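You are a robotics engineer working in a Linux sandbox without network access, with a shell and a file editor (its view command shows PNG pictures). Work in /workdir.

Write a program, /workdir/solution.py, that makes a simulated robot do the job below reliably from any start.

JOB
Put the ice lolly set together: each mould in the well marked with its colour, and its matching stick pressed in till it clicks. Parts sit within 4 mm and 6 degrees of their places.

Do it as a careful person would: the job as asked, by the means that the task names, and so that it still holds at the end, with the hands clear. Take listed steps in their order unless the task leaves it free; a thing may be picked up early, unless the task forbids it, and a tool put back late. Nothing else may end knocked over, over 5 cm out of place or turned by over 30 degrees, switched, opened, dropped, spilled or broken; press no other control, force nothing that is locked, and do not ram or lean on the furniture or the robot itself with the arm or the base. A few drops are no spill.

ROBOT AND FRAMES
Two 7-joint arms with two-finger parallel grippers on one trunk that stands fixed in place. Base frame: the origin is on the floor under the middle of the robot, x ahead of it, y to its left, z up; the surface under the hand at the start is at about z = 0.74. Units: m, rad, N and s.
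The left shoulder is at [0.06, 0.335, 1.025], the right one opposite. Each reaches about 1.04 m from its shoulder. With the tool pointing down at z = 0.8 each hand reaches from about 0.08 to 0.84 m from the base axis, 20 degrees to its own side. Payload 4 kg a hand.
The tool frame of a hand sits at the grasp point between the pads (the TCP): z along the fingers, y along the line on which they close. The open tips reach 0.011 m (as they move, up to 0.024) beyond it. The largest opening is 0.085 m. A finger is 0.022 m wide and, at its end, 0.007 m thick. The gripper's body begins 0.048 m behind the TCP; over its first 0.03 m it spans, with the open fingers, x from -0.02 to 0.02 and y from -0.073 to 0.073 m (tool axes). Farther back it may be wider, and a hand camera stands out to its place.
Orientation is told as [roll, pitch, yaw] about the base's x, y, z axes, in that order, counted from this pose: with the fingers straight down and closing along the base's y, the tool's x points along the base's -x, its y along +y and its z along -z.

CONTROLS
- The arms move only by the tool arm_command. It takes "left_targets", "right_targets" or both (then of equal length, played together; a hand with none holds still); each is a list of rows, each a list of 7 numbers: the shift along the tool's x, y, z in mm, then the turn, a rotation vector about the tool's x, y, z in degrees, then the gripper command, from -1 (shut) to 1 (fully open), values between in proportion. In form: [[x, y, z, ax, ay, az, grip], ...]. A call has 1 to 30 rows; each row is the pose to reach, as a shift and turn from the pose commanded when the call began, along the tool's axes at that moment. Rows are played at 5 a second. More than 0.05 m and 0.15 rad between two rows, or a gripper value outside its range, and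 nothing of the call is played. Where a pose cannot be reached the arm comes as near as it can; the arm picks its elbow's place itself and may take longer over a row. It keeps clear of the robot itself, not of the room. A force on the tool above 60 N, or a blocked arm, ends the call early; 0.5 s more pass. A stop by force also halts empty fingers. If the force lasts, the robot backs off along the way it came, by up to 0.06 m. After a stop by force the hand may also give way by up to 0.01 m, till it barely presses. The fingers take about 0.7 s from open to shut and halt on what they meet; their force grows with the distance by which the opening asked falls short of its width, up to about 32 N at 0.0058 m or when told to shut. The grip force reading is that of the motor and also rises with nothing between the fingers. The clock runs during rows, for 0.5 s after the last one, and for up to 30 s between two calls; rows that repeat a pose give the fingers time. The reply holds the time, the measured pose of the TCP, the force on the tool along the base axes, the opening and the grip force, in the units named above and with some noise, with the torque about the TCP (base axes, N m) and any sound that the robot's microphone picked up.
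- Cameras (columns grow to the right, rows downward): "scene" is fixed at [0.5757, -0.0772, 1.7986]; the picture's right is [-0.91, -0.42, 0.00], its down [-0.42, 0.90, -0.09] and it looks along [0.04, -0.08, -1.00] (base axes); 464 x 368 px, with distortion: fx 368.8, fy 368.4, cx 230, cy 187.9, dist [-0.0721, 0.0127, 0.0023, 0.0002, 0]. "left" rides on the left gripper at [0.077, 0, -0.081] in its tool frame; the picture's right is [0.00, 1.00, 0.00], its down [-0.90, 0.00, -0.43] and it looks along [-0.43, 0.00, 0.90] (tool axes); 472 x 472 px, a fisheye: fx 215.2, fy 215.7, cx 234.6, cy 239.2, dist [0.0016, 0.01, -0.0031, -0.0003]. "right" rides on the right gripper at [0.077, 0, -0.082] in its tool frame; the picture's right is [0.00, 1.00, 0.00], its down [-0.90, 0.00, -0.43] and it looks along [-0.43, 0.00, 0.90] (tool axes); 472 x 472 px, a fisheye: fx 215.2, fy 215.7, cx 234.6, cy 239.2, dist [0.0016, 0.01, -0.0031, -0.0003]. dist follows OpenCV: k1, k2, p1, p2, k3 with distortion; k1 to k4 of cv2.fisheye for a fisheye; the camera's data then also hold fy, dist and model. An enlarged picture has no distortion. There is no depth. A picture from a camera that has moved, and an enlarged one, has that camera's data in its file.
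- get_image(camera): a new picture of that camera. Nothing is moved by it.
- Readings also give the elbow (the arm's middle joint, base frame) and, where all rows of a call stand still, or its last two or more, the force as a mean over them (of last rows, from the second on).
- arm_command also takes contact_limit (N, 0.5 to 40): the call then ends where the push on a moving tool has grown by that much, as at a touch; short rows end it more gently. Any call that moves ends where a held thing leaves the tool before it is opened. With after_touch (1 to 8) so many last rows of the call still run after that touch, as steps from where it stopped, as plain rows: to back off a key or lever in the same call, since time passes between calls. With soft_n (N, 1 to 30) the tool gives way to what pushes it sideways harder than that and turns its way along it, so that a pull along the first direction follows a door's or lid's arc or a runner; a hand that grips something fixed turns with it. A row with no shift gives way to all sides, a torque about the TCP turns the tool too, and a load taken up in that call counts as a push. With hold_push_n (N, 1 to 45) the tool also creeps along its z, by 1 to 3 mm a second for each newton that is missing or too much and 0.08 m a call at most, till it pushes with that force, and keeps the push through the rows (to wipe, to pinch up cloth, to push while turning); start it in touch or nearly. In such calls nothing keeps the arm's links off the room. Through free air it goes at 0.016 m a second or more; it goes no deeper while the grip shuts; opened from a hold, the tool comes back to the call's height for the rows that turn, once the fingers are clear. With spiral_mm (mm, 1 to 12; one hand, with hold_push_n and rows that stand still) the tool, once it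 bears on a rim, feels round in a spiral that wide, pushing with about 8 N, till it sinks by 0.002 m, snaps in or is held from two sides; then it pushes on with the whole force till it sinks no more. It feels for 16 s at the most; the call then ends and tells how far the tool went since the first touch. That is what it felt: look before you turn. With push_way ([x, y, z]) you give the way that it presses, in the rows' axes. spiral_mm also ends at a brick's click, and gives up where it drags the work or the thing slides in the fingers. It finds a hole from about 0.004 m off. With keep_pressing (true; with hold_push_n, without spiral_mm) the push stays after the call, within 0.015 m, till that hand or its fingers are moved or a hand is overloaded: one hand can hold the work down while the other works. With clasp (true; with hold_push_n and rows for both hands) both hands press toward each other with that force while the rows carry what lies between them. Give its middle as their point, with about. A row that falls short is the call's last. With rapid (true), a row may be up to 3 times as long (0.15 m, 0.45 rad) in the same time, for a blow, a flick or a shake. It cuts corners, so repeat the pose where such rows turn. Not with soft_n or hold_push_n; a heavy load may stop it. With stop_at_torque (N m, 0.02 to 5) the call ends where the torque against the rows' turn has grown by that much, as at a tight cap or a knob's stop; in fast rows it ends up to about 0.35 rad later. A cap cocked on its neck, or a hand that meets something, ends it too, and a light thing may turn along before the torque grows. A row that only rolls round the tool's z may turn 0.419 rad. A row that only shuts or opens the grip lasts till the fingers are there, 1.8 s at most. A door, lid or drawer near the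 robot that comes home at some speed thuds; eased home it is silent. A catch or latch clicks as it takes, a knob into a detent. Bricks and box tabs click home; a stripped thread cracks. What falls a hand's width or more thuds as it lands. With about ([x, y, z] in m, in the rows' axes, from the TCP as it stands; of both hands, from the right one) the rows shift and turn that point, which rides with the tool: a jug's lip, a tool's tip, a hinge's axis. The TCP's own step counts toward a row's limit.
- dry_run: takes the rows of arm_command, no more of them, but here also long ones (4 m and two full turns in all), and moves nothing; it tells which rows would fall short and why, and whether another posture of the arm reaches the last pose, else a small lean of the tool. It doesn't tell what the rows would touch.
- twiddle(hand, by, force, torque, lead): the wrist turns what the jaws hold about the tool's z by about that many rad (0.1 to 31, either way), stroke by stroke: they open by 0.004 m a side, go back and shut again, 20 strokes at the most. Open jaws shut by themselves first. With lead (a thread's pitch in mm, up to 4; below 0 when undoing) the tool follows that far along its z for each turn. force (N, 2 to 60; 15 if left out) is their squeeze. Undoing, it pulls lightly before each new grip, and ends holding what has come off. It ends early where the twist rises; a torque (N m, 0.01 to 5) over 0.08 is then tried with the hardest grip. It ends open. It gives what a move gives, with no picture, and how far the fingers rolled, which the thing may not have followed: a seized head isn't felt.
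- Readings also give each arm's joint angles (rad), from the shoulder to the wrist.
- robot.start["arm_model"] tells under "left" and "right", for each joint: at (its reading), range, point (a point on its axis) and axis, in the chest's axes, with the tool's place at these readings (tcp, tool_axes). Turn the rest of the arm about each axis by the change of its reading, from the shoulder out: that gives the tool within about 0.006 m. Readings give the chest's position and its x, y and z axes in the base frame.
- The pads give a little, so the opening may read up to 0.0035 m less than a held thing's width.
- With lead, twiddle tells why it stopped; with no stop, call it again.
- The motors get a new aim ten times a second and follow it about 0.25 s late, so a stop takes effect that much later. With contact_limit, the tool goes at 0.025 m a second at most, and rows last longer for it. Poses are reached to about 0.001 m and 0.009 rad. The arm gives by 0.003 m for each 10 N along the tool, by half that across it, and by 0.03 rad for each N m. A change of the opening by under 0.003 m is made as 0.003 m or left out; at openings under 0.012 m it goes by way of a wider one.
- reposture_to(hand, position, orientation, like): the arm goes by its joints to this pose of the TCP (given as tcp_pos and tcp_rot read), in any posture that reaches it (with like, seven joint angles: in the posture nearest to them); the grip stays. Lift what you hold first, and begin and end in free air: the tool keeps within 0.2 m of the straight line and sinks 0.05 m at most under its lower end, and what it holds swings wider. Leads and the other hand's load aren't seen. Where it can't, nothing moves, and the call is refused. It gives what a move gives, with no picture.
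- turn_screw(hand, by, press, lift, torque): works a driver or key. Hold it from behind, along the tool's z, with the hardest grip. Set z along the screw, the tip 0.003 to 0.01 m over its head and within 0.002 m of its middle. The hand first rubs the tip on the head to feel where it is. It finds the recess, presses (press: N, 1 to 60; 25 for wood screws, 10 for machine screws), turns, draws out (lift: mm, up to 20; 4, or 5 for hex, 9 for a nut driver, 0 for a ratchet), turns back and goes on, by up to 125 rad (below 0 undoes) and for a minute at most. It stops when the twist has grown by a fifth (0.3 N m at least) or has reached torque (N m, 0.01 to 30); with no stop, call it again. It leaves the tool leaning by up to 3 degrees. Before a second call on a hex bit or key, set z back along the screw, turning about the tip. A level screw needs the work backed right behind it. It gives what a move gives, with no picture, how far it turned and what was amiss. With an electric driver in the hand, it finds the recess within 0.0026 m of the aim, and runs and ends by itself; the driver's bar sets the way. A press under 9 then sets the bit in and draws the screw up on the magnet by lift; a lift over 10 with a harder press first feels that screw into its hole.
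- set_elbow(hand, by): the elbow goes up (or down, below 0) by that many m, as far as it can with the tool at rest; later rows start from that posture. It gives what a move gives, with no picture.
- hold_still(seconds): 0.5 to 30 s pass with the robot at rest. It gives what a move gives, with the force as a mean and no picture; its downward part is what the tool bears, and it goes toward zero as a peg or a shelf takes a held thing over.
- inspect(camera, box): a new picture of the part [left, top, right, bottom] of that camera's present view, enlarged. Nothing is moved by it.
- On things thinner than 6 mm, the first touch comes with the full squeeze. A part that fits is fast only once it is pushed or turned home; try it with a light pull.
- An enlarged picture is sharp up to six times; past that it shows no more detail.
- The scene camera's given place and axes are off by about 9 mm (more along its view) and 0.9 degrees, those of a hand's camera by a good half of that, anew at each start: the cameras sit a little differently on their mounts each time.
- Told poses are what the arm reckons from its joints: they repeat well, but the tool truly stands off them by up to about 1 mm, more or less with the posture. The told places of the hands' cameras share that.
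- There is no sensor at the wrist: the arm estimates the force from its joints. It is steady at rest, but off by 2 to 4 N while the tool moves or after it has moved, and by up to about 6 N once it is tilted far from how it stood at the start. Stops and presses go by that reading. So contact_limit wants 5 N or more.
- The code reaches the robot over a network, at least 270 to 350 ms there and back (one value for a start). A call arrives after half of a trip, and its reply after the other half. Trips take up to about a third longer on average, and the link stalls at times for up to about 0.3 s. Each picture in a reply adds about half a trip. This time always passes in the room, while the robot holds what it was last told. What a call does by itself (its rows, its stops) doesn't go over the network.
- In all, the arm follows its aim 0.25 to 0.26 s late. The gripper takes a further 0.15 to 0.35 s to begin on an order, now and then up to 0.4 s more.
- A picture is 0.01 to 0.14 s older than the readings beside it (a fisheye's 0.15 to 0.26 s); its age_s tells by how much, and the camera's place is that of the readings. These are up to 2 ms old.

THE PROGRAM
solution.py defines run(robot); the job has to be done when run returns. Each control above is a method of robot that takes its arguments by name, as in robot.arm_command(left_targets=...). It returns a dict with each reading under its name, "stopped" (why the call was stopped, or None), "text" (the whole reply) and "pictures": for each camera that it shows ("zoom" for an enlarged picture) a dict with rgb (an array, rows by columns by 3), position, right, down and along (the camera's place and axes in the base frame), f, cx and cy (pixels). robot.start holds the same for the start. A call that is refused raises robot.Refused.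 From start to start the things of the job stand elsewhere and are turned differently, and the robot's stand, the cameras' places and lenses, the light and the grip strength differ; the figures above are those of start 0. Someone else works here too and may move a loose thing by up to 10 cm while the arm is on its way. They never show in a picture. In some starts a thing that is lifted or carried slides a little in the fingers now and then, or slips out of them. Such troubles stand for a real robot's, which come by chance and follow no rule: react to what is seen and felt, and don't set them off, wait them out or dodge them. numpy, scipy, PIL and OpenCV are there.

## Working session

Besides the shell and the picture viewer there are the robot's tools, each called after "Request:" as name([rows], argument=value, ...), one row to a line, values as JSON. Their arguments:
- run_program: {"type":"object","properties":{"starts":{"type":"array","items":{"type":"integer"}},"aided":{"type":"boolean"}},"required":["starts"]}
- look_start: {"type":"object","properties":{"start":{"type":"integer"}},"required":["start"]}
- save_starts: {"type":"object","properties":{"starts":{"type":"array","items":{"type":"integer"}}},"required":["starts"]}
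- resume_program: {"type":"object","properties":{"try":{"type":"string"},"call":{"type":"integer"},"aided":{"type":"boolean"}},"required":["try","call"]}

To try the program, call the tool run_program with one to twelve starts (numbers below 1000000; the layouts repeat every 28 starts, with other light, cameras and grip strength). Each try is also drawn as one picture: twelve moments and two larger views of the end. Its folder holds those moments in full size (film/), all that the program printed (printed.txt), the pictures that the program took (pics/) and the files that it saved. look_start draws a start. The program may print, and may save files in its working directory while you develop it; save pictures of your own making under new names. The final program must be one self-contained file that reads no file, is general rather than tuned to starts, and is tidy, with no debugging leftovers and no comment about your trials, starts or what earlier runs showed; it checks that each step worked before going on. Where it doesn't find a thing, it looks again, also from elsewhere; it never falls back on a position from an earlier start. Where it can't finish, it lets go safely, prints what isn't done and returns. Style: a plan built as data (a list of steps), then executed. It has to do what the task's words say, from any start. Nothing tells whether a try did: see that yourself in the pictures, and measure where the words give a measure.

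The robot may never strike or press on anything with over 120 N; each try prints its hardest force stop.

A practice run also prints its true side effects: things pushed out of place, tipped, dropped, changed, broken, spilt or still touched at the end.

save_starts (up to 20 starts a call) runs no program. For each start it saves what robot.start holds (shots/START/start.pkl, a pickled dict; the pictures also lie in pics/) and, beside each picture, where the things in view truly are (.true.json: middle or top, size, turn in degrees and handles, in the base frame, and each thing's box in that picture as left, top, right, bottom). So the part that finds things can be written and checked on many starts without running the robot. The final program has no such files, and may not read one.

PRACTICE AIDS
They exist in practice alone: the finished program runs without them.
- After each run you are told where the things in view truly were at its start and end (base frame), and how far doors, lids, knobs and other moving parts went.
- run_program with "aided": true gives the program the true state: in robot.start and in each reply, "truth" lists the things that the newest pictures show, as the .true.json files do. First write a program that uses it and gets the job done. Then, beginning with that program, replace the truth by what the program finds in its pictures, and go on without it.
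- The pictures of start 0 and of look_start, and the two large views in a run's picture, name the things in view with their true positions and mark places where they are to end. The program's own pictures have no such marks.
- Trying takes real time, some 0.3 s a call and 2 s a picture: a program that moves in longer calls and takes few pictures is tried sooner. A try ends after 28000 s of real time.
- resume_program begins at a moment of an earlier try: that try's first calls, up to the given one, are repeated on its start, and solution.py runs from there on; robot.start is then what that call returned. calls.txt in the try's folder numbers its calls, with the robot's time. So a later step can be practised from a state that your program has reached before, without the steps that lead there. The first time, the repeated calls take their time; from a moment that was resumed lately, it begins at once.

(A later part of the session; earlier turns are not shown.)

```bash
cd /workdir && cat src/h_grips.py
```

```text
# ---------------------------------------------------------------- choosing grips and stops on the way

@dataclass(eq=False)
class Grip:
    """A way to hold a part, and how unwelcome it is.

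    Grasp is the tool's pose in the part's frame. Aim is that pose before the fingers close: where it
    differs, they come on askew and turn the part on the table as they close."""
    grasp: np.ndarray
    aim: np.ndarray
    width: float
    opening: float
    cost: float


# Part, closing axis, width, height on the part's axis, fingertips past that point (all mm), and the cost
# of each tilt (degrees from the part's axis; below 0 the camera is on the side of the part's foot).
GRIP_TABLE = [
    ("mould", X, 49.5, -16, 0, {-25: 0, -36: 0.1, -14: 0.4, 0: 1.2, 18: 1.5, 34: 1.8}),
    ("mould", Y, 25.6, -16, 0, {-25: 0, -36: 0.1, -14: 0.4, 0: 1.2, 18: 1.5, 34: 1.8}),
    ("mould", X, 49.5, -12, 2, {-48: 0.5, -60: 0.9}),
    ("mould", Y, 25.6, -12, 8, {-48: 0.5, -60: 0.9}),
    ("mould", X, 48, -24, 6, {-75: 1.2, -90: 1.2, -110: 1.2, 70: 1.5, 90: 1.2, 110: 1.2}),
    ("mould", Y, 24, -24, 10, {-75: 1.2, -90: 1.2, -110: 1.2, 70: 1.5, 90: 1.2, 110: 1.2}),
    ("mould", X, 43.5, -64, 0.5, {-124: 1.5, 124: 1.5, 133: 1.6}),
    ("stick", X, 28, 18, 1, {-50: 0, -58: 0.2, -44: 0.4}),
    ("stick", X, 28, 21, 2.5, {-66: 0.6, -75: 1.2}),
    ("stick", X, 28, 24, 11, {-30: 0, -15: 0.3, 0: 0.6, 18: 1.2, 34: 1.5}),
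    ("stick", X, 28, 23, 4.5, {-90: 0.5, -106: 0.5, 75: 1.0, 90: 0.6, 106: 0.5}),
    ("stick", X, 28, 29, 2, {-122: 0.9, 122: 0.9}),
    ("stick", Y, 12, 25, 11, {-42: 0.3, -30: 0.2, -15: 0.4, 0: 0.7, 18: 1.3, 34: 1.6}),
    ("stick", Y, 12, 26, 6, {-55: 0.8, -75: 1.2, -90: 1.2, 75: 1.2, 90: 1.2}),
    ("stick", X, 57.6, 1.7, 7, {-75: 1.6, -90: 1.4, -106: 1.4, -130: 1.5, 75: 1.6, 90: 1.4, 106: 1.4, 130: 1.5}),
    ("stick", X, 12, -30, 9, {-80: 2, -106: 1.8, -130: 1.8, -148: 2, 80: 2, 106: 1.8, 130: 1.8, 148: 2}),
    ("stick", X, 12, -48, 7, {-80: 2.3, -106: 2.1, -130: 2.1, -150: 2.3, 80: 2.3, 106: 2.1, 130: 2.1, 150: 2.3}),
    ("stick", X, 12, -54, 4, {-106: 2.6, -118: 2.6, -132: 2.6, 106: 2.6, 118: 2.6, 132: 2.6}),
]
SKEWS = {-48: (-45, -25, 25, 45)}
NEAR = 0.045
GIVE = 0.002
LIFTS = {"table": 0.05, "rim": 0.11, "seat": 0.11}
HANDY = np.array([0.52, -0.05])
PUSH = 0.05
# The way of a push, as (along, up) from its start, and which of these points the hand stops at.
PUSH_PATH = [(0, 0.11), (0, 0.07), (0, 0.035), (0, 0), (0.02, 0), (0.04, 0), (0.06, 0), (0.055, 0.05), (0.05, 0.11)]
PUSH_STOPS = [0, 3, 6, 8]


def grips_for(kind):
    grips = []
    for part, closing, width, height, past, costs in GRIP_TABLE:
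        skews = np.radians([0, *SKEWS.get(height, ())])
        for tilt, side, skew in itertools.product(costs if part == kind else (), (0, np.pi), skews):
            axes = turn((side + closing[0] * np.pi / 2) * Z) @ turn(np.radians(tilt) * Y) @ TOOL_DOWN
            back = frame((past / 1000 - tip_reach(width / 1000)) * Z)
            up = RESTS[kind][0][2, :3] * (1, np.sign(-axes[1, 2]), 1)
            grasp, aim = (frame(mm(0, 0, height), turn(angle * up) @ axes) @ back for angle in (0, skew))
            opening = (width + 11 + 45 * abs(skew)) / 1000
            grips.append(Grip(grasp, aim, width / 1000, opening, costs[tilt] + 1.5 * abs(skew)))
    return grips


def backed(tools, distance):
    return tools @ frame(-distance * Z)


def hovering(tools):
    """Where the empty hand comes to a grip from, and leaves it by."""
    return shifted(backed(tools, 0.075), 0.03 * Z)


@dataclass
class Move:
    """One carry of a part: by which hand and grip, to what sort of place, and to what pose there."""
    hand: str
    grip: Grip
    place: str
    pose: np.ndarray


class Planner:
    """Finds the next carry of a part: to its seat, or to a stop from where another grip will do that."""

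    def __init__(self, pilot, scene):
        self.pilot, self.scene = pilot, scene
        self.grips = {kind: grips_for(kind) for kind in RESTS}
        self.failed = []

    def dislike(self, hand, grip):
        """A grip's own cost, and more for each carry that has failed with it or with that hand."""
        return grip.cost + sum(blame * (0.5 * (hand == move.hand) + (grip is move.grip)) for move, blame in self.failed)

    def ways(self, hand, tools, place):
        """The cost and the postures of the arm at grips, over them, and backed away from them."""
        return self.pilot.postures(hand, np.stack([tools, shifted(tools, LIFTS[place] * Z), hovering(tools)], axis=1))

    def costs(self, tools, grip, place, obstacles, slack=0.0):
        """For each tool pose and hand, the cost of taking or leaving a part; endless where it can't be done."""
        costs = np.full((len(tools), len(HANDS)), np.inf)
        boxes = hand_boxes(grip.opening, grip.width)
        rows = np.flatnonzero((tools[:, 2, 2] < -0.1) & (clearance(tools, boxes, [TABLE_TOP], 0.002) > 0.001 - slack))
        if len(rows):
            costs[rows] = np.array([self.ways(hand, tools[rows], place)[0] for hand in HANDS]).T
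            rows = np.flatnonzero(np.isfinite(costs).any(axis=1))
        if len(rows):
            tools = tools[rows]
            path = np.stack([*(backed(tools, back) for back in (0, 0.015, 0.03, NEAR)), hovering(tools),
                             *(shifted(tools, up * Z) for up in (0.02, 0.045, 0.075))], axis=1)
            room = clearance(path, boxes, obstacles[1:], 0.008).min(axis=1)
            costs[rows] += np.where(room > 0.0005 - slack, 150 * (0.008 - room), np.inf)[:, None]
        return costs

    def pick_costs(self, part, grip, obstacles):
        """The cost for each hand of taking a part with a grip where it is."""
        aim = part.pose @ grip.aim
        if not np.allclose(grip.aim, grip.grasp):
            turned = aim @ inverse(grip.grasp)
            if abs(turned[2, 2] - part.pose[2, 2]) > 0.1 or clearance(turned, SOLIDS[part.kind], obstacles[1:]) < 0:
                return np.full(len(HANDS), np.inf)
        return self.costs(aim[None], grip, "table", obstacles)[0]

    def perches(self, part):
        """A stick can wait askew on the rim of its own mould, far enough off the middle not to be gripped."""
        if part.kind == "mould":
            return []
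        return [self.scene.seat(part) @ frame(mm(x, 0, 6), turn(np.radians(yaw) * Z))
                for yaw in (-60, -45, 45, 60, 90) for x in (-8, 8)]

    def spots(self, rests, obstacles):
        """Poses on free stretches of the table, for a part that rests in one of the given ways."""
        points = np.array(list(itertools.product(np.arange(0.41, 0.75, 0.03), np.arange(-0.65, 0.36, 0.03), [TABLE])))
        room = box_distance(points + 0.02 * Z, obstacles[1:]).min(axis=1)
        merit = np.minimum(room, 0.15) - 0.15 * np.linalg.norm(points[:, :2] - HANDY, axis=1)
        chosen = []
        for i in np.argsort(-merit):
            if room[i] > 0.08 and len(chosen) < 8 and all(np.linalg.norm(points[i] - other) > 0.11 for other in chosen):
                chosen.append(points[i])
        yaws = np.arange(12) * np.pi / 6
        return [level(*point[:2], yaw) @ rest for point in chosen for yaw in yaws for rest in rests]

    def way_out(self, load, held):
        """A carry that ends with the held part's lowest point on the table, tilted as it is now; or None."""
        obstacles = self.scene.obstacles()
        rest = frame((held.pose[2, 3] - held.corners()[:, 2].min()) * Z, held.pose[:3, :3])
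        poses = np.reshape(self.spots([rest], obstacles), (-1, 4, 4))
        costs = self.costs(poses @ load.grip.grasp, load.grip, "table", obstacles, GIVE)[:, HANDS.index(load.hand)]
        return Move(load.hand, load.grip, "table", poses[costs.argmin()]) if np.isfinite(costs).any() else None

    def hindrance(self, sticks, others):
        """How much harder some sticks are to press in once the others stand in their moulds."""
        extra = [solid for other in others for solid in moved(self.scene.seat(other), SOLIDS["stick"])]
        total = 0
        for stick, (sign, added) in itertools.product(sticks, ((1, extra), (-1, []))):
            obstacles, seat = self.scene.obstacles(without=stick) + added, self.scene.seat(stick)
            total += sign * min(4, *(grip.cost + self.costs((seat @ grip.grasp)[None], grip, "seat", obstacles).min()
                                     for grip in self.grips["stick"][:6]))
        return total

    def next_move(self, part, load=None, places=("seat", "rim", "table"), away_from=None, thorough=False):
        """The best next carry of a part, from where it lies or from the hand; None if there is none.

        From the hand, or to get away from another part, any free stretch of the table will do.
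        The unwelcome grips are considered for later carries only in a thorough search."""
        obstacles = self.scene.obstacles(without=part)
        avoided = [] if away_from is None else [(frame(away_from.middle()), np.full(3, 0.1))]
        grips = self.grips[part.kind] + ([load.grip] if load else [])
        own = np.array([[self.dislike(hand, grip) for grip in grips] for hand in HANDS])
        if load:
            entry = np.full((len(HANDS), len(grips)), np.inf)
            entry[HANDS.index(load.hand), -1] = 0
            own[:, -1] = np.inf
        else:
            entry = np.array([self.pick_costs(part, grip, obstacles) for grip in grips]).T + own
        to_go = np.full_like(entry, np.inf)
        stops = np.empty(entry.shape, object)
        rests = RESTS[part.kind][:2 + thorough if part.kind == "mould" else 1]
        layers = [("seat", 0, lambda: [self.scene.seat(part)]), ("rim", 3, lambda: self.perches(part)),
                  ("table", 3, lambda: self.spots(rests, obstacles + avoided))]
        for place, price, find in layers:
            found = find() if place in places and np.isfinite(entry).any() else []
            if not found:
                continue
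            poses = np.array([pose @ twin for pose in found for twin in (np.eye(4), HALF_TURN)])
            costs = np.full((len(poses), *entry.shape), np.inf)
            for column, grip in enumerate(grips):
                if np.isfinite(entry[:, column]).any() or grip.cost < 1 or thorough:
                    slack = GIVE if load and grip is load.grip else 0
                    costs[..., column] = self.costs(poses @ grip.grasp, grip, place, obstacles, slack)
            for _ in range(2):
                onward = 0 if place == "seat" else price + (costs + own + to_go).min(axis=(1, 2), keepdims=True)
                totals = costs + (np.minimum(onward, 50) if (load or avoided) and place == "table" else onward)
                for index in map(tuple, np.argwhere(totals.min(axis=0) < to_go)):
                    best = totals[(slice(None), *index)].argmin()
                    to_go[index], stops[index] = totals[(best, *index)], (place, poses[best])
            if (entry + to_go).min() < 4.5:
                break
        self.last_cost = (entry + to_go).min()  #DEV
        if not np.isfinite(entry + to_go).any():
            return None if thorough else self.next_move(part, load, places, away_from, thorough=True)
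        row, column = np.unravel_index(np.argmin(entry + to_go), entry.shape)
        return Move(HANDS[row], grips[column], *stops[row, column])

    def push(self, part):
        """A push of the shut fingers that gives a part more room: hand, tool poses and first posture; or None.

        The poses are: over the start, the start, the end, and over the end."""
        obstacles, corners, middle = self.scene.obstacles(without=part), part.corners(), part.middle()
        paths, merits = [], []
        for angle in np.arange(24) * np.pi / 12:
            way = turn(angle * Z) @ X
            slides = np.outer(np.linspace(0, 2 * PUSH, 11), way)
            room = clearance(np.array([shifted(part.pose, slide + 0.002 * Z) for slide in slides]),
                             SOLIDS[part.kind], obstacles[1:], 0.045)
            remote = np.linalg.norm(np.maximum(np.abs((middle + slides)[:, :2] - HANDY) - (0.13, 0.4), 0), axis=1)
            gain = np.mean(room - 0.5 * remote) - (room[0] - 0.5 * remote[0])
            if gain < 0.0005 or room[:6].min() < min(room[0], 0.002) - 0.001:
                continue
            tip = middle + (np.min((corners - middle) @ way) - 0.017) * way
            for quarter, lean in itertools.product(range(8), (0, 0.3, 0.6, -0.3, -0.6)):
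                tip[2] = max(corners[:, 2].min(), TABLE) + 0.004 + 0.011 * abs(lean)
                start = backed(leaning(tip, angle + quarter * np.pi / 4, lean), tip_reach(0))
                paths.append([shifted(start, along * way + up * Z) for along, up in PUSH_PATH])
                merits.append(40 * gain - abs(lean) - 0.2 * (quarter % 2))
        if not paths:
            return None
        paths, merits, boxes = np.array(paths), np.array(merits), hand_boxes(0)
        free = np.flatnonzero((clearance(paths, boxes, obstacles[1:], 0.004).min(axis=1) > 0.002)
                              & (clearance(paths[:, :4], boxes, part.boxes(), 0.004).min(axis=1) > 0.002))
        best, found = np.inf, None
        for hand in HANDS if len(free) else ():
            costs, postures = self.pilot.postures(hand, paths[free][:, PUSH_STOPS])
            i = np.argmin(costs - merits[free])
            if costs[i] - merits[free[i]] < best:
                best, found = costs[i] - merits[free[i]], (hand, paths[free[i], PUSH_STOPS], postures[i, 0])
        return found

    def clearing_move(self, part):
        """The loose part nearest to another that can be taken away from it, and that carry; or None."""
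        loose = [other for other in self.scene.parts.values() if other is not part and other.pose is not None
                 and not other.seated and not self.scene.started(other)]
        distances = [box_distance(other.corners(), part.boxes()).min() for other in loose]
        for i in np.argsort(distances):
            move = distances[i] < 0.11 and self.next_move(loose[i], places=("table",), away_from=part)
            if move:
                return loose[i], move
        return None
```

```bash
cd /workdir && cat src/j_job.py
```

```text
# ---------------------------------------------------------------- the steps

SURVEY = {"left": (0.40, 0.08), "right": (-0.74, -0.48, -0.22)}
ABOVE_SEAT = {"mould": 0.056, "stick": 0.085}
# How far a held part may be off along and about the tool's axes: as gripped, after a slide, and after a swing.
FIRM = (0.0012, 0.0012, 0.0012, 0.015, 0.015, 0.015)
SLID = (0.005, 0.002, 0.005, 0.03, 0.06, 0.03)
SWUNG = (0.008, 0.002, 0.008, 0.05, 0.3, 0.05)
# Tries at pressing a stick home: shifts across and along the fingers' closing line (mm), and the first force (N).
PRESSES = [(0, 0, 14), (3.5, 0, 14), (-3.5, 0, 14), (0, 3, 14), (0, -3, 14), (0, 0, 26), (6.5, 0, 14), (-6.5, 0, 14)]


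class Job:
    """The steps of the job. Each checks its own outcome and raises a Setback where that is amiss."""

    def __init__(self, robot):
        self.body, self.scene = Body(robot), Scene()
        self.pilot = Pilot(self.body, self.scene)
        self.planner = Planner(self.pilot, self.scene)
        self.views = []
        self.cleared = set()

    # ------------------------------------------------------------ looking

    def held_part(self):
        return self.body.load.part if self.body.load else None

    def sweep(self, offset=0.0):
        """Pictures of the whole table, from both hands in turn."""
        views = []
        for hand in HANDS:
            self.pilot.make_room_for(hand)
            stops = [(0.42, y, 0.05) for y in SURVEY[hand][::-1]] + [(0.64, y, 0.3) for y in SURVEY[hand]]
            for x, y, lean in stops:
                height = 1.04 if self.body.holds(hand) else 1.0
                self.pilot.travel(hand, leaning((x - offset / 2, y + offset * SIDE[hand], height), -0.3, lean))
                views.append(self.body.look(hand))
        return views

    def look_around(self, point, count=3):
        """Pictures of one place from several sides."""
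        hands = sorted(HANDS, key=lambda hand: -SIDE[hand] * point[1] + 0.3 * (hand in self.pilot.parked))
        for hand in hands:
            poses = self.pilot.viewpoints(hand, point, count)
            if len(poses) == count:
                self.pilot.make_room_for(hand)
                views = []
                for pose in poses:
                    self.pilot.travel(hand, pose)
                    views.append(self.body.look(hand))
                return views
        return []

    def survey(self):
        """Looks over the table till the stand is found."""
        for offset in (0, -0.1, 0.08):
            self.views = self.sweep(offset)
            found = find_stand(self.views)
            if found is not None:
                self.scene.stand.pose, self.scene.well_colours = found
                return
        raise Setback("the stand is nowhere to be seen")

    def calibrate(self, hand):
        """Learns how a hand's camera sits on its mount, from several looks at the stand's labels."""
        body, scene = self.body, self.scene
        self.pilot.make_room_for(hand)
        views = [view for view in self.views if view.camera == hand]
        found = None
        for count, pose in enumerate(self.pilot.viewpoints(hand, carry(scene.stand.pose, LABELS.mean(axis=0)), 9), 1):
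            self.pilot.travel(hand, pose)
            views.append(body.look(hand, scene.stand.corners()))
            if count >= 5 and (found := find_mount(views, scene.stand.pose, scene.well_colours)):
                break
        if found is None:
            self.survey()
            raise Setback(f"the {hand} camera's views of the stand don't agree")
        body.mounts[hand], scene.stand.pose = found
        for view in views:
            view.pose = view.told @ body.mounts[hand]

    def locate(self, views=None):
        """Finds all things in the views. Those still missing are looked for closely, then all over the table."""
        scene = self.scene
        views = self.views if views is None else views
        for offset in (None, 0, -0.1):
            views = views if offset is None else self.sweep(offset)
            scene.refresh(views, self.held_part())
            for thing in scene.sought(self.held_part()):
                for place in scene.hints(thing, views)[:2]:
                    if thing.pose is None and not scene.stand_lost:
                        scene.refresh(self.look_around(place), self.held_part())
            wanted = [thing for thing in scene.sought(self.held_part()) if thing.kind != "holder" or offset is None]
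            if not wanted and not scene.stand_lost:
                break
        for thing in scene.loose():
            thing.vain_searches = thing.vain_searches + 1 if thing in scene.missing(self.held_part()) else 0
        if scene.stand_lost:
            raise Setback("the stand is nowhere to be seen")
        scene.sure = True

    def review(self, place=None):
        """Looks again at the things round a place, or at everything."""
        self.scene.sure = False
        self.locate(self.sweep() if place is None else self.look_around(place))

    def check_round(self, hand, point):
        """Makes sure that the things round a point are still where they were."""
        doubted = [thing for thing in self.scene.doubts(self.body.look(hand), point) if thing not in self.cleared]
        if doubted:
            self.cleared.update(doubted)
            raise Mishap(f"the {doubted[0]} is not where it was", doubted[0].middle())

    def measure(self, hand, thing):
        """Corrects a thing's pose from an enlarged picture, unless too little of it shows there."""
        fit = self.scene.fit(thing, [self.body.look(hand, thing.corners())], reach=0.008)
        log('measure', thing, fit, thing.pose)  #DEV
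        if fit.seen < 0.08:
            return
        if fit.agree < 0.55:
            raise Setback(f"the {thing} is not to be seen where it was", thing.middle())
        if thing.kind == "stand":
            self.scene.place_stand(fit.pose)
        else:
            thing.pose = fit.pose

    def measure_load(self):
        """Finds how the held part sits in the fingers; tells whether the picture leaves no doubt of that."""
        body, load = self.body, self.body.load
        tool, held = body.pose(load.hand), body.held()
        view = body.look(load.hand, held.corners(), past_load=False)
        twins = [thing for thing in self.scene.known() if thing.colour == held.colour]

        def fit_from(guess, spread, reach=0.007):
            return fit_pose({held.colour: PIECES[held.kind]}, [view], guess, spread, reach, twins, tool[:3, :3])

        best, slid = fit_from(held.pose, FIRM, 0.004), fit_from(held.pose, SLID)
        if slid.agree > best.agree + 0.03:
            best = slid
        pads = tool @ frame(0.012 * Z)
        for angle, slip in itertools.product((0, 0.3, -0.3, 0.6, -0.6, 1, -1), (0, 0.01)) if best.agree < 0.66 else ():
            swung = fit_from(shifted(pads @ frame(axes=turn(angle * Y)) @ inverse(pads) @ held.pose, -slip * Z), SWUNG)
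            if swung.holds(max(0.7, best.agree + 0.05), 0.1):
                best = swung
        log('in hand', held, best, held.pose)  #DEV
        if best.holds(0.55):
            load.grip = replace(load.grip, grasp=inverse(best.pose) @ tool)
        return best.agree >= 0.55 or best.seen < 0.06

    # ------------------------------------------------------------ taking and leaving

    def withdraw(self, hand, opening):
        """Opens the fingers and draws the hand back the way it came."""
        body = self.body
        body.load = None
        body.grip(hand, opening)
        tool = body.pose(hand)
        body.go(hand, backed(tool, NEAR), pace=0.012)
        body.slide(hand, hovering(tool))

    def pick(self, part, move):
        body, hand, grip = self.body, move.hand, move.grip
        self.pilot.make_room_for(hand)
        planned = part.pose @ grip.aim
        posture = self.planner.ways(hand, planned[None], "table")[1][0, 2]
        body.grip(hand, grip.opening)
        self.pilot.travel(hand, hovering(planned), posture)
        self.check_round(hand, part.middle())
        self.measure(hand, part)
        body.go(hand, backed(part.pose @ grip.aim, NEAR))
        self.measure(hand, part)
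        aim = part.pose @ grip.aim
        if gap(aim, planned)[0] > 0.004 and np.isinf(self.planner.pick_costs(
                part, grip, self.scene.obstacles(without=part))[HANDS.index(hand)]):
            body.go(hand, hovering(aim))
            return
        body.go(hand, backed(aim, 0.035))
        body.slide(hand, aim, contact_limit=7)
        if gap(body.pose(hand), aim)[0] < 0.003:
            body.grip(hand, 0)
        log('grip', body.width(hand), grip.width, gap(body.pose(hand), aim), body.readings['stopped'])  #DEV
        if abs(body.width(hand) - grip.width + 0.001) > 0.004:
            self.withdraw(hand, grip.opening)
            raise Setback(f"the fingers did not close on the {part}", part.middle())
        place = part.middle()
        started = self.scene.started(part)
        body.load, part.pose, part.seated = Load(hand, part, grip), None, False
        if started:
            body.sounds.clear()
            self.square_up(hand, move.pose)
            self.press_home(hand, move.pose)
            self.leave_in(part, hand)
            return
        if not body.slide(hand, shifted(body.pose(hand), LIFTS["table"] * Z), contact_limit=15):
            self.withdraw(hand, grip.opening)
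            raise Setback(f"the {part} is caught on something", place)
        self.measure_load()

    def carry_over(self, move):
        """Brings the held part over its next place."""
        tool = move.pose @ self.body.load.grip.grasp
        posture = self.planner.ways(move.hand, tool[None], move.place)[1][0, 1]
        self.pilot.make_room_for(move.hand)
        self.pilot.travel(move.hand, shifted(tool, LIFTS[move.place] * Z), posture)
        self.check_round(move.hand, move.pose[:3, 3])

    def still_fits(self, move, pose):
        """Whether the held part can be left at a pose the way it now sits in the fingers."""
        grip = self.body.load.grip
        costs = self.planner.costs((pose @ grip.grasp)[None], grip, move.place, self.scene.obstacles(), GIVE)
        return np.isfinite(costs[0, HANDS.index(move.hand)])

    def lower(self, hand, pose, beyond, limit):
        """Lowers the held part till it bears on something; tells how far over a pose it then is."""
        tool = pose @ self.body.load.grip.grasp
        self.body.bear(hand, shifted(tool, -beyond * Z), limit)
        log('lower %.1f' % (1000 * (self.body.pose(hand)[2, 3] - tool[2, 3])), self.body.readings[hand + '_force'], bool(self.body.readings['stopped']), ''.join(self.body.sounds[-2:]))  #DEV
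        return self.body.pose(hand)[2, 3] - tool[2, 3]

    def set_down(self, part, move):
        """Leaves the held part on a free stretch of the table."""
        body, hand = self.body, move.hand
        if self.measure_load() and not self.still_fits(move, move.pose):
            return
        body.slide(hand, shifted(move.pose @ body.load.grip.grasp, 0.008 * Z), pace=0.012, contact_limit=7)
        self.lower(hand, move.pose, 0.003, 6)
        part.pose = move.pose
        self.withdraw(hand, body.load.grip.opening)
        self.measure(hand, part)

    def line_up(self, part, move):
        """Brings the held part right over its seat; tells whether it can go in the way it sits in the fingers."""
        body, scene, hand = self.body, self.scene, move.hand
        offset = inverse(scene.seat(part)) @ move.pose
        for attempt in range(4):
            if not self.measure_load():
                return False
            if attempt == 0 or part.kind == "mould":
                self.measure(hand, scene.stand)
            if part.kind == "stick":
                self.measure(hand, scene.parts["mould", part.colour])
            move.pose = scene.seat(part) @ offset
            if not self.still_fits(move, move.pose):
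                return False
            over = shifted(move.pose @ body.load.grip.grasp, ABOVE_SEAT[part.kind] * Z)
            distance, angle = gap(body.pose(hand), over)
            body.go(hand, over)
            if distance < 0.004 and angle < 0.06:
                break
        return True

    def drop_in(self, hand, pose):
        """Lowers a mould into its well, or a stick onto its mould's rim; tells whether it went all the way."""
        tool = pose @ self.body.load.grip.grasp
        self.body.slide(hand, shifted(tool, 0.008 * Z), contact_limit=7)
        return self.body.pose(hand)[2, 3] < tool[2, 3] + 0.012 and self.lower(hand, pose, 0.004, 6) < 0.004

    def start_in(self, hand, pose):
        """Lowers a stick's blade into its mould; tells whether it passed the rim."""
        tool = pose @ self.body.load.grip.grasp
        self.body.slide(hand, shifted(tool, GRIPPED * Z), contact_limit=7)
        return self.body.pose(hand)[2, 3] < tool[2, 3] + GRIPPED + 0.008

    def square_up(self, hand, pose):
        """Brings a held stick whose blade is in its mould over a pose, with its plug just clear of the rim."""
        body = self.body
        tool = pose @ body.load.grip.grasp
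        height = body.pose(hand)[2, 3] - tool[2, 3]
        body.slide(hand, shifted(body.pose(hand), max(0.01 - height, 0) * Z), pace=0.002)
        body.slide(hand, shifted(tool, max(0.01, height) * Z), pace=0.002, contact_limit=10)

    def press_home(self, hand, pose):
        """Presses the held stick down till it clicks: harder if it is in the mould, aside if it is on the rim."""
        side = self.body.pose(hand)[:3, 1]
        for attempt, (across, along, force) in enumerate(PRESSES):
            aim = shifted(pose, (across * np.cross(side, Z) + along * side) / 1000)
            if attempt:
                self.square_up(hand, aim)
            for limit in (force, force + 14):
                height = self.lower(hand, aim, 0.003 + limit / 2200, limit)
                if self.body.heard_click():
                    return
                if 0.0035 < height < 0.009:
                    break

    def leave_in(self, part, hand):
        """Lets go of a part in the stand, and checks how it sits."""
        part.pose = self.body.held().pose
        try:
            self.withdraw(hand, self.body.load.grip.opening)
        finally:
            part.clicked |= self.body.heard_click()
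        self.scene.settle(part)
        self.measure(hand, part)
        self.scene.settle(part)

    def fit_in(self, part, move):
        """Puts the held part into its seat, or a stick on its mould's rim, and lets it go."""
        body, hand = self.body, move.hand
        pressed = part.kind == "stick" and move.place == "seat"
        for shift in ((0, 0), (0, 0), (2, 0), (-2, 0), (0, 2), (0, -2)):
            if not self.line_up(part, move):
                break
            body.sounds.clear()
            if (self.start_in if pressed else self.drop_in)(hand, move.pose @ frame(mm(*shift, 0))):
                if pressed:
                    self.press_home(hand, move.pose)
                self.leave_in(part, hand)
                return
            body.go(hand, shifted(move.pose @ body.load.grip.grasp, ABOVE_SEAT[part.kind] * Z))
        body.go(hand, shifted(move.pose @ body.load.grip.grasp, LIFTS["seat"] * Z))
        if self.still_fits(move, move.pose):
            self.put_aside()

    def put_aside(self):
        """Leaves whatever is held on the table."""
        body, planner = self.body, self.planner
        for _ in range(4):
            load = body.load
            if load is None:
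                return
            move = planner.next_move(load.part, load, places=("table",)) or planner.way_out(load, body.held())
            if move:
                self.carry_over(move)
                self.set_down(load.part, move)
        if body.load is not None:
            raise Hindered(f"there is no room to put the {body.load.part} down")

    def carry_out(self, part, move):
        """Takes a part up, or puts the held one at its next place; a carry that fails is less liked from then on."""
        log('MOVE', part, bool(self.body.load), move, self.planner.last_cost, self.body.readings['t'])  #DEV
        try:
            if self.body.load is None:
                self.pick(part, move)
            else:
                self.carry_over(move)
                (self.set_down if move.place == "table" else self.fit_in)(part, move)
        except Setback as setback:
            self.planner.failed.append((move, 0.25 if isinstance(setback, Mishap) else 1))
            raise

    def push(self, part, hand, path, posture):
        """Slides a part over the table with the shut fingers, and looks where it has gone."""
        body = self.body
        over, start, end, away = path
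        log('PUSH', part, hand, part.middle(), start[:3, 3], end[:3, 3])  #DEV
        self.pilot.make_room_for(hand)
        body.grip(hand, 0)
        self.pilot.travel(hand, over, posture)
        self.check_round(hand, part.middle())
        if body.slide(hand, start, contact_limit=7):
            body.slide(hand, end, contact_limit=7)
            part.pose = None
        body.go(hand, shifted(body.pose(hand), away[:3, 3] - end[:3, 3]))
        body.grip(hand, OPEN)
        self.review(np.r_[end[:2, 3], TABLE + 0.03])

    def make_way(self, part):
        """Moves what may keep a part from being taken to its place: the part itself, or a neighbour."""
        if self.body.load is None:
            push = self.planner.push(part)
            if push:
                return self.push(part, *push)
            clearing = self.planner.clearing_move(part)
            if clearing is None:
                raise Hindered(f"there is no way to bring the {part} to its place")
            self.carry_out(*clearing)
            if self.body.load is not None:
                self.carry_out(*clearing)
        self.put_aside()

    def seat(self, kind, colour):
        """Brings a part to its seat, by way of other stops where no one grip will do."""
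        body, scene = self.body, self.scene
        part = scene.parts[kind, colour]
        if self.held_part() not in (None, part):
            self.put_aside()
        move = None
        for _ in range(14):
            if part.seated:
                self.planner.failed, self.cleared = [], set()
                return
            if kind == "stick" and not scene.parts["mould", colour].seated:
                raise Hindered(f"the {colour} mould is not in its well")
            if part.pose is None and body.load is None:
                raise (Setback if part in scene.sought() else Hindered)(f"the {part} is nowhere to be seen")
            if move is None or body.load is None or not self.still_fits(move, move.pose):
                places = ("seat",) if scene.started(part) else ("seat", "rim", "table")
                move = self.planner.next_move(part, body.load, places)
            if move is None:
                self.make_way(part)
            else:
                self.carry_out(part, move)
        raise Hindered(f"the {part} does not go into its place")

    def inspect(self):
        """Looks the finished set over from several sides."""
        self.put_aside()
        self.review(self.scene.stand.middle() + 0.06 * Z)

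    def let_go(self):
        """Lowers a part that is still held till it bears on something, and leaves it there."""
        body, load = self.body, self.body.load
        if load is not None:
            height = body.held().corners()[:, 2].min() - TABLE
            body.slide(load.hand, shifted(body.pose(load.hand), -height * Z), contact_limit=6)
            self.withdraw(load.hand, load.grip.opening)

    def park(self):
        for hand in sorted(HANDS, key=self.pilot.parked.__contains__):
            self.pilot.park(hand)


# ---------------------------------------------------------------- the plan

PREPARATION = [("survey",), ("calibrate", "right"), ("calibrate", "left"), ("locate",)]
FINISH = [("put_aside",), ("let_go",), ("park",)]
TIME_LIMIT = 5000


def assembly_plan(job):
    """The steps that are still to do: the moulds, once more those that were hindered, then the sticks,
    first in the row that the other would hinder."""
    scene = job.scene
    rows = [[scene.parts["stick", colour] for colour in scene.well_colours[row]] for row in (slice(3), slice(3, 6))]
    if job.planner.hindrance(*rows[::-1]) > job.planner.hindrance(*rows):
        rows.reverse()
    moulds = [scene.parts["mould", colour] for colour in COLOURS]
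    parts = [*moulds, *moulds, *rows[0][::-1], *rows[1][::-1]]
    return [("seat", part.kind, part.colour) for part in parts if not part.seated] + [("inspect",)]


def attempt(job, step, tries=9):
    """Takes one step, and after a setback again with a new look; tells whether it was done."""
    setback = None
    for _ in range(tries):
        if job.body.readings["t"] > TIME_LIMIT and step not in FINISH:
            break
        try:
            if setback is not None and step[0] in ("seat", "inspect"):
                job.review(getattr(setback, "place", None))
            getattr(job, step[0])(*step[1:])
            return True
        except Exception as error:
            setback = error
            if not isinstance(error, Setback): print(traceback.format_exc())  #DEV
            print(f"{' '.join(step)}: {error}")
            if isinstance(error, Hindered):
                break
    return False


def run(robot):
    job = Job(robot)
    parts = job.scene.parts.values()
    ready = all(attempt(job, step) for step in PREPARATION)
    for rounds_left in (2, 1, 0):
        for step in assembly_plan(job) if ready else ():
            attempt(job, step)
        ready = ready and rounds_left and not all(part.seated for part in parts) and attempt(job, ("review",))
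    for step in FINISH:
        attempt(job, step)
    left = [str(part) for part in parts if not part.seated]
    print(f"Not in place: {', '.join(left)}." if left else "All moulds are in their wells, and all sticks clicked in.")
```

```bash
cd /workdir && cat src/f_body.py src/f_scene.py
```

```text
# ---------------------------------------------------------------- the robot

@dataclass(eq=False)
class Thing:
    kind: str
    colour: str = ""
    pose: np.ndarray = None
    seated: bool = False
    clicked: bool = False
    vain_searches: int = 0

    def __str__(self):
        return f"{self.colour} {self.kind}".strip()

    def boxes(self):
        return moved(self.pose, SOLIDS[self.kind])

    def pieces(self):
        return [carry(self.pose, piece) for piece in PIECES[self.kind]]

    def middle(self):
        return np.mean([pose[:3, 3] for pose, _ in self.boxes()], axis=0)

    def corners(self):
        return carry(self.pose, PLATE) if self.kind == "stand" else np.concatenate(self.pieces())


@dataclass
class Load:
    """A part in a hand; the grip tells how it sat there at the last look."""
    hand: str
    part: Thing
    grip: "Grip"


class Body:
    """The robot's controls in terms of poses, with its newest readings."""

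    def __init__(self, robot):
        self.robot = robot
        self.readings = dict(robot.start)
        chest = np.array(robot.start["chest position"])
        self.arms = {hand: Arm(robot.start["arm_model"][hand], chest) for hand in HANDS}
        pictures = robot.start["pictures"]
        self.tints = {camera: grey_balance(picture["rgb"]) for camera, picture in pictures.items()}
        self.mounts = {camera: np.eye(4) for camera in pictures}
        self.lenses = {hand: View(pictures[hand], hand, self.tints[hand]) for hand in HANDS}
        self.cameras = {hand: inverse(self.pose(hand)) @ self.lenses[hand].told for hand in HANDS}
        self.openings = dict.fromkeys(HANDS, OPEN)
        self.load = None
        self.sounds = []

    def pose(self, hand):
        axes = Rotation.from_euler("xyz", self.readings[f"{hand}_tcp_rot"]).as_matrix() @ TOOL_DOWN
        return frame(self.readings[f"{hand}_tcp_pos"], axes)

    def posture(self, hand):
        return np.array(self.readings[f"{hand}_joint angles"])

    def width(self, hand):
        return max(self.readings[f"{hand}_width"], 0.0)

    def holds(self, hand):
        return self.load is not None and self.load.hand == hand

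    def held(self):
        """The part in the hand, where it is now."""
        load = self.load
        return Thing(load.part.kind, load.part.colour, self.pose(load.hand) @ inverse(load.grip.grasp))

    def boxes(self, hand):
        """The hand and what it holds, in the tool's frame."""
        held = moved(inverse(self.load.grip.grasp), SOLIDS[self.load.part.kind]) if self.holds(hand) else []
        return hand_boxes(self.width(hand)) + held

    def note(self, reply):
        """Takes in a reply; a held part that has left the fingers is a setback."""
        self.readings.update(reply)
        self.sounds.append(str(reply.get("heard", "")))
        if self.load is not None and "left the tool" in str(reply.get("stopped")):
            self.readings.update(self.robot.hold_still(seconds=1), stopped=reply["stopped"])
        if self.load is not None and self.width(self.load.hand) < 0.002:
            part, below = self.load.part, np.r_[self.held().middle()[:2], TABLE + 0.03]
            self.load = None
            raise Mishap(f"the {part} slipped out of the fingers", below)
        return reply

    def heard_click(self):
        return any(word in sound for sound in self.sounds for word in ("snap", "click"))

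    def play(self, hand, rows, **stops):
        grip = 2 * self.openings[hand] / OPEN - 1
        targets = [[float(value) for value in (*(1000 * row[:3]), *np.degrees(row[3:]), grip)] for row in rows]
        try:
            return self.note(self.robot.arm_command(**{f"{hand}_targets": targets}, **stops))
        except self.robot.Refused as refusal:
            raise Setback(f"a move was refused: {refusal}") from refusal

    def slide(self, hand, goal, pace=0.025, **stops):
        """Moves the tool straight to a pose; tells whether it came there without a stop."""
        way = as_vector(inverse(self.pose(hand)) @ goal)
        needed = max(np.linalg.norm(way[:3]) / pace, np.linalg.norm(way[3:]) / 0.1)
        count = int(np.clip(np.ceil(needed), 1, 28))
        rows = [way * min(i / count, 1) for i in range(1, count + 3)]
        return not self.play(hand, rows, **stops)["stopped"]

    def go(self, hand, goal, **options):
        if not self.slide(hand, goal, **options):
            raise Setback(f"the {hand} hand was stopped: {self.readings['stopped']}")
        if gap(self.pose(hand), goal)[0] > 0.008:
            raise Setback(f"the {hand} hand fell short of its aim")

    def bear(self, hand, goal, limit):
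        """Moves slowly towards a pose till the tool bears on something, and leaves no push on it."""
        if self.slide(hand, goal, pace=0.002, contact_limit=limit):
            self.play(hand, [as_vector(inverse(goal) @ self.pose(hand))] * 2)

    def follow(self, hand, poses):
        """Takes the tool through closely spaced poses; tells whether the arm kept up with them."""
        for first in range(0, len(poses), 24):
            stretch = poses[first:first + 24]
            rows = [as_vector(inverse(self.pose(hand)) @ pose) for pose in stretch]
            if self.play(hand, rows + rows[-1:])["stopped"]:
                raise Setback(f"the {hand} hand was stopped: {self.readings['stopped']}")
            if np.any(np.array(gap(self.pose(hand), stretch[-1])) > (0.01, 0.04)):
                return False
        return True

    def grip(self, hand, width):
        if abs(width - self.openings[hand]) > 0.001:
            self.openings[hand] = width
            self.play(hand, [np.zeros(6)])

    def swing(self, hand, posture):
        """Goes by the joints to a posture; tells whether the robot agreed to."""
        goal = self.arms[hand].forward(posture)[0][0]
        angles = Rotation.from_matrix(goal[:3, :3] @ TOOL_DOWN).as_euler("xyz")
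        try:
            reply = self.robot.reposture_to(hand=hand, position=goal[:3, 3].tolist(),
                                            orientation=angles.tolist(), like=posture.tolist())
        except self.robot.Refused:
            return False
        if self.note(reply)["stopped"]:
            raise Setback(f"the {hand} arm was stopped: {reply['stopped']}")
        return True

    def look(self, hand, points=None, past_load=True):
        """A picture from a hand's camera: all of it, or enlarged round some points."""
        if points is None:
            reply, name = self.robot.get_image(camera=hand), hand
        else:
            lens = self.lenses[hand]
            pixels = lens.project(points, self.pose(hand) @ self.cameras[hand] @ self.mounts[hand])
            low, high = pixels.min(axis=0), pixels.max(axis=0)
            size = np.array(lens.paint.shape[::-1]) - 1
            half = np.clip((high - low).max() / 2 + 18, 45, 150)
            middle = np.clip((low + high) / 2, half, size - half)
            corners = [int(value) for value in (*(middle - half), *(middle + half))]
            reply, name = self.robot.inspect(camera=hand, box=corners), "zoom"
        self.note(reply)
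        view = View(reply["pictures"][name], hand, self.tints[hand], self.mounts[hand])
        view.blinds = moved(self.pose(hand), finger_boxes(self.width(hand)) + [box((-20, -66, -92), (20, 66, -46))])
        if self.load is not None and past_load:
            view.blinds += [(pose, half + 0.003) for pose, half in self.held().boxes()]
            view.paint[view.covered_by(self.held().pieces())] = UNSURE
        return view


# ---------------------------------------------------------------- what is known of the table

SEARCHES = 3


def nearest(views, thing):
    """The few views that were taken from nearest to a thing."""
    distances = [np.linalg.norm(view.pose[:3, 3] - thing.middle()) for view in views]
    return [views[i] for i in np.argsort(distances)[:4] if distances[i] < 0.6]


class Scene:
    """The things on the table; one whose place isn't known, or that is in a hand, has no pose."""

    def __init__(self):
        self.stand, self.leaflet = Thing("stand"), Thing("leaflet")
        self.holders = [Thing("holder", "wood"), Thing("holder", "wood")]
        self.parts = {(kind, colour): Thing(kind, colour) for kind in RESTS for colour in COLOURS}
        self.well_colours = None
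        self.stand_lost = False
        self.sure = False

    def loose(self):
        return [self.stand, *self.holders, *self.parts.values()]

    def known(self, without=None):
        return [thing for thing in [self.leaflet, *self.loose()] if thing.pose is not None and thing is not without]

    def obstacles(self, without=None):
        return [TABLE_TOP, *ROOM, *(solid for thing in self.known(without) for solid in thing.boxes())]

    def well(self, colour):
        return self.stand.pose @ frame(WELLS[self.well_colours.index(colour)] + SEAT_HEIGHT * Z)

    def seat(self, part):
        """Where a part belongs: a mould in its well, a stick in its mould."""
        mould = self.parts["mould", part.colour]
        return mould.pose if part.kind == "stick" and mould.seated else self.well(part.colour)

    def in_place(self, part):
        distance, angle = twin_gap(part.pose @ frame(-0.02 * Z), self.well(part.colour) @ frame(-0.02 * Z))
        return distance < 0.007 and angle < np.radians(10)

    def settle(self, part):
        """Notes whether a part is done with: a mould down in its well, or a stick that clicked into one that is."""
        part.seated = part.pose is not None and (part.clicked or part.kind == "mould") and self.in_place(part)
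        if part.seated:
            part.pose = self.well(part.colour)

    def started(self, part):
        """Whether a stick has its blade so deep in its seated mould that the mould grips it."""
        if part.kind == "mould" or part.pose is None or not self.parts["mould", part.colour].seated:
            return False
        offset = inverse(self.seat(part)) @ part.pose
        return np.linalg.norm(carry(offset, -0.03 * Z)[:2]) < 0.0045 and offset[2, 3] < GRIPPED and offset[2, 2] > 0.95

    def riders(self, pose):
        """The parts that sit in the stand, as they stand with it at a pose."""
        seats = {colour: pose @ frame(well + SEAT_HEIGHT * Z) for colour, well in zip(self.well_colours, WELLS)}
        return [Thing(part.kind, part.colour, seats[part.colour]) for part in self.parts.values() if part.seated]

    def fit_stand(self, pose, views, reach):
        """Fits the stand by its labels and the parts that sit in it."""
        shapes = {colour: [LABEL + site] for colour, site in zip(self.well_colours, LABELS)}
        for rider in self.riders(np.eye(4)):
            shapes[rider.colour] += rider.pieces()
        screens = {colour: moved(pose, [box((-115, -65, 0), (115, 65, 38))])
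                   + [solid for rider in self.riders(pose) if rider.colour != colour for solid in rider.boxes()]
                   for colour in shapes}
        others = [thing for thing in self.known(without=self.stand) if not thing.seated]
        return fit_pose(shapes, views, pose, FLAT, reach, others, screens=screens)

    def fit(self, thing, views, reach=0.006):
        if thing is self.stand:
            return self.fit_stand(thing.pose, views, reach)
        guess = self.well(thing.colour) if thing.seated else thing.pose
        spread = FLAT if thing.kind == "holder" else SEATED if thing.seated else LYING
        return fit_pose({thing.colour: PIECES[thing.kind]}, views, guess, spread, reach, self.known(without=thing))

    def doubts(self, view, point):
        """The things round a point that a view shows not to be where they were."""
        fits = {thing: self.fit(thing, [view]) for thing in self.loose() if thing.pose is not None
                and box_distance(point, thing.boxes()).min() < 0.24
                and np.linalg.norm(thing.middle() - view.pose[:3, 3]) < 0.42}
        for thing, fit in fits.items():  #DEV
            if fit.fails() or fit.holds(0.8, 0.15) and gap(fit.pose, thing.pose)[0] > 0.006: log('doubt', thing, fit, thing.pose, thing.pose[:3, 3], np.linalg.norm(view.pose[:3, 3] - thing.middle()))  #DEV
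        return [thing for thing, fit in fits.items() if fit.fails() or fit.holds(0.8, 0.15)
                and gap(fit.pose, thing.pose)[0] > 0.003 + 0.025 * gap(view.pose, thing.pose)[0]]

    def place_stand(self, pose):
        """Puts the stand at a pose, with the parts that sit in it."""
        for part in self.parts.values():
            if self.started(part) and not part.seated:
                part.pose = pose @ inverse(self.stand.pose) @ part.pose
        self.stand.pose = pose
        for part in self.parts.values():
            if part.seated:
                part.pose = self.well(part.colour)

    def refresh_stand(self, views):
        """Checks the stand against the views, and follows it if it was moved; tells whether it isn't lost."""
        fit = self.fit(self.stand, views)
        if fit.seen > 0.1 and fit.agree < 0.75:
            spots = {colour: site + np.outer([-0.014, 0.014], X) for colour, site in zip(self.well_colours, LABELS)}
            for rider in self.riders(np.eye(4)):
                core = [mm(-17, 0, -12), mm(17, 0, -12)] if rider.kind == "mould" else [mm(0, 0, 28)]
                spots[rider.colour] = np.vstack([spots[rider.colour], carry(rider.pose, core)])
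            other = self.fit_stand(track_stand(views, self.stand.pose, spots), views, 0.006)
            fit = other if other.holds(fit.agree + 0.1) else fit
        log('stand', fit, self.stand.pose, len(views))  #DEV
        if fit.holds(0.6):
            self.place_stand(fit.pose)
        return fit.holds(0.6) or not fit.fails()

    def refresh(self, views, held=None):
        """Checks all things against the views, and searches them for those that are not where they were."""
        self.stand_lost = not self.refresh_stand(nearest(views, self.stand))
        if self.stand_lost:
            return
        if self.leaflet.pose is None:
            self.leaflet.pose = find_leaflet(views, self.well_colours)
        for thing in self.loose()[1:]:
            if thing.pose is not None:
                fit = self.fit(thing, nearest(views, thing))
                if fit.fails():
                    thing.pose, thing.seated = None, False
                elif fit.holds(0.7, 0.2):
                    thing.pose = fit.pose
        for colour in ("wood", *COLOURS):
            while wanted := [thing for thing in self.missing(held) if thing.colour == colour]:
                found = search(sorted({thing.kind for thing in wanted}), colour, views, self.known())
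                if found is None:
                    break
                next(thing for thing in wanted if thing.kind == found[0]).pose = found[1].pose
        for part in self.parts.values():
            self.settle(part)

    def missing(self, held=None):
        return [thing for thing in self.loose() if thing.pose is None and thing is not held]

    def sought(self, held=None):
        """The missing things that are still worth a search."""
        return [thing for thing in self.missing(held) if thing.vain_searches < SEARCHES]

    def hints(self, thing, views):
        """Places where a patch of a missing thing's colour shows, the largest first."""
        found = patches(views, thing.kind, thing.colour, self.known())
        places = []
        for view, blob, _ in sorted(found, key=lambda patch: -len(patch[1])):
            place = view.at_height(blob.mean(axis=0), TABLE + 0.03)[0]
            if all(np.linalg.norm(place - other) > 0.12 for other in places):
                places.append(place)
        return places
```

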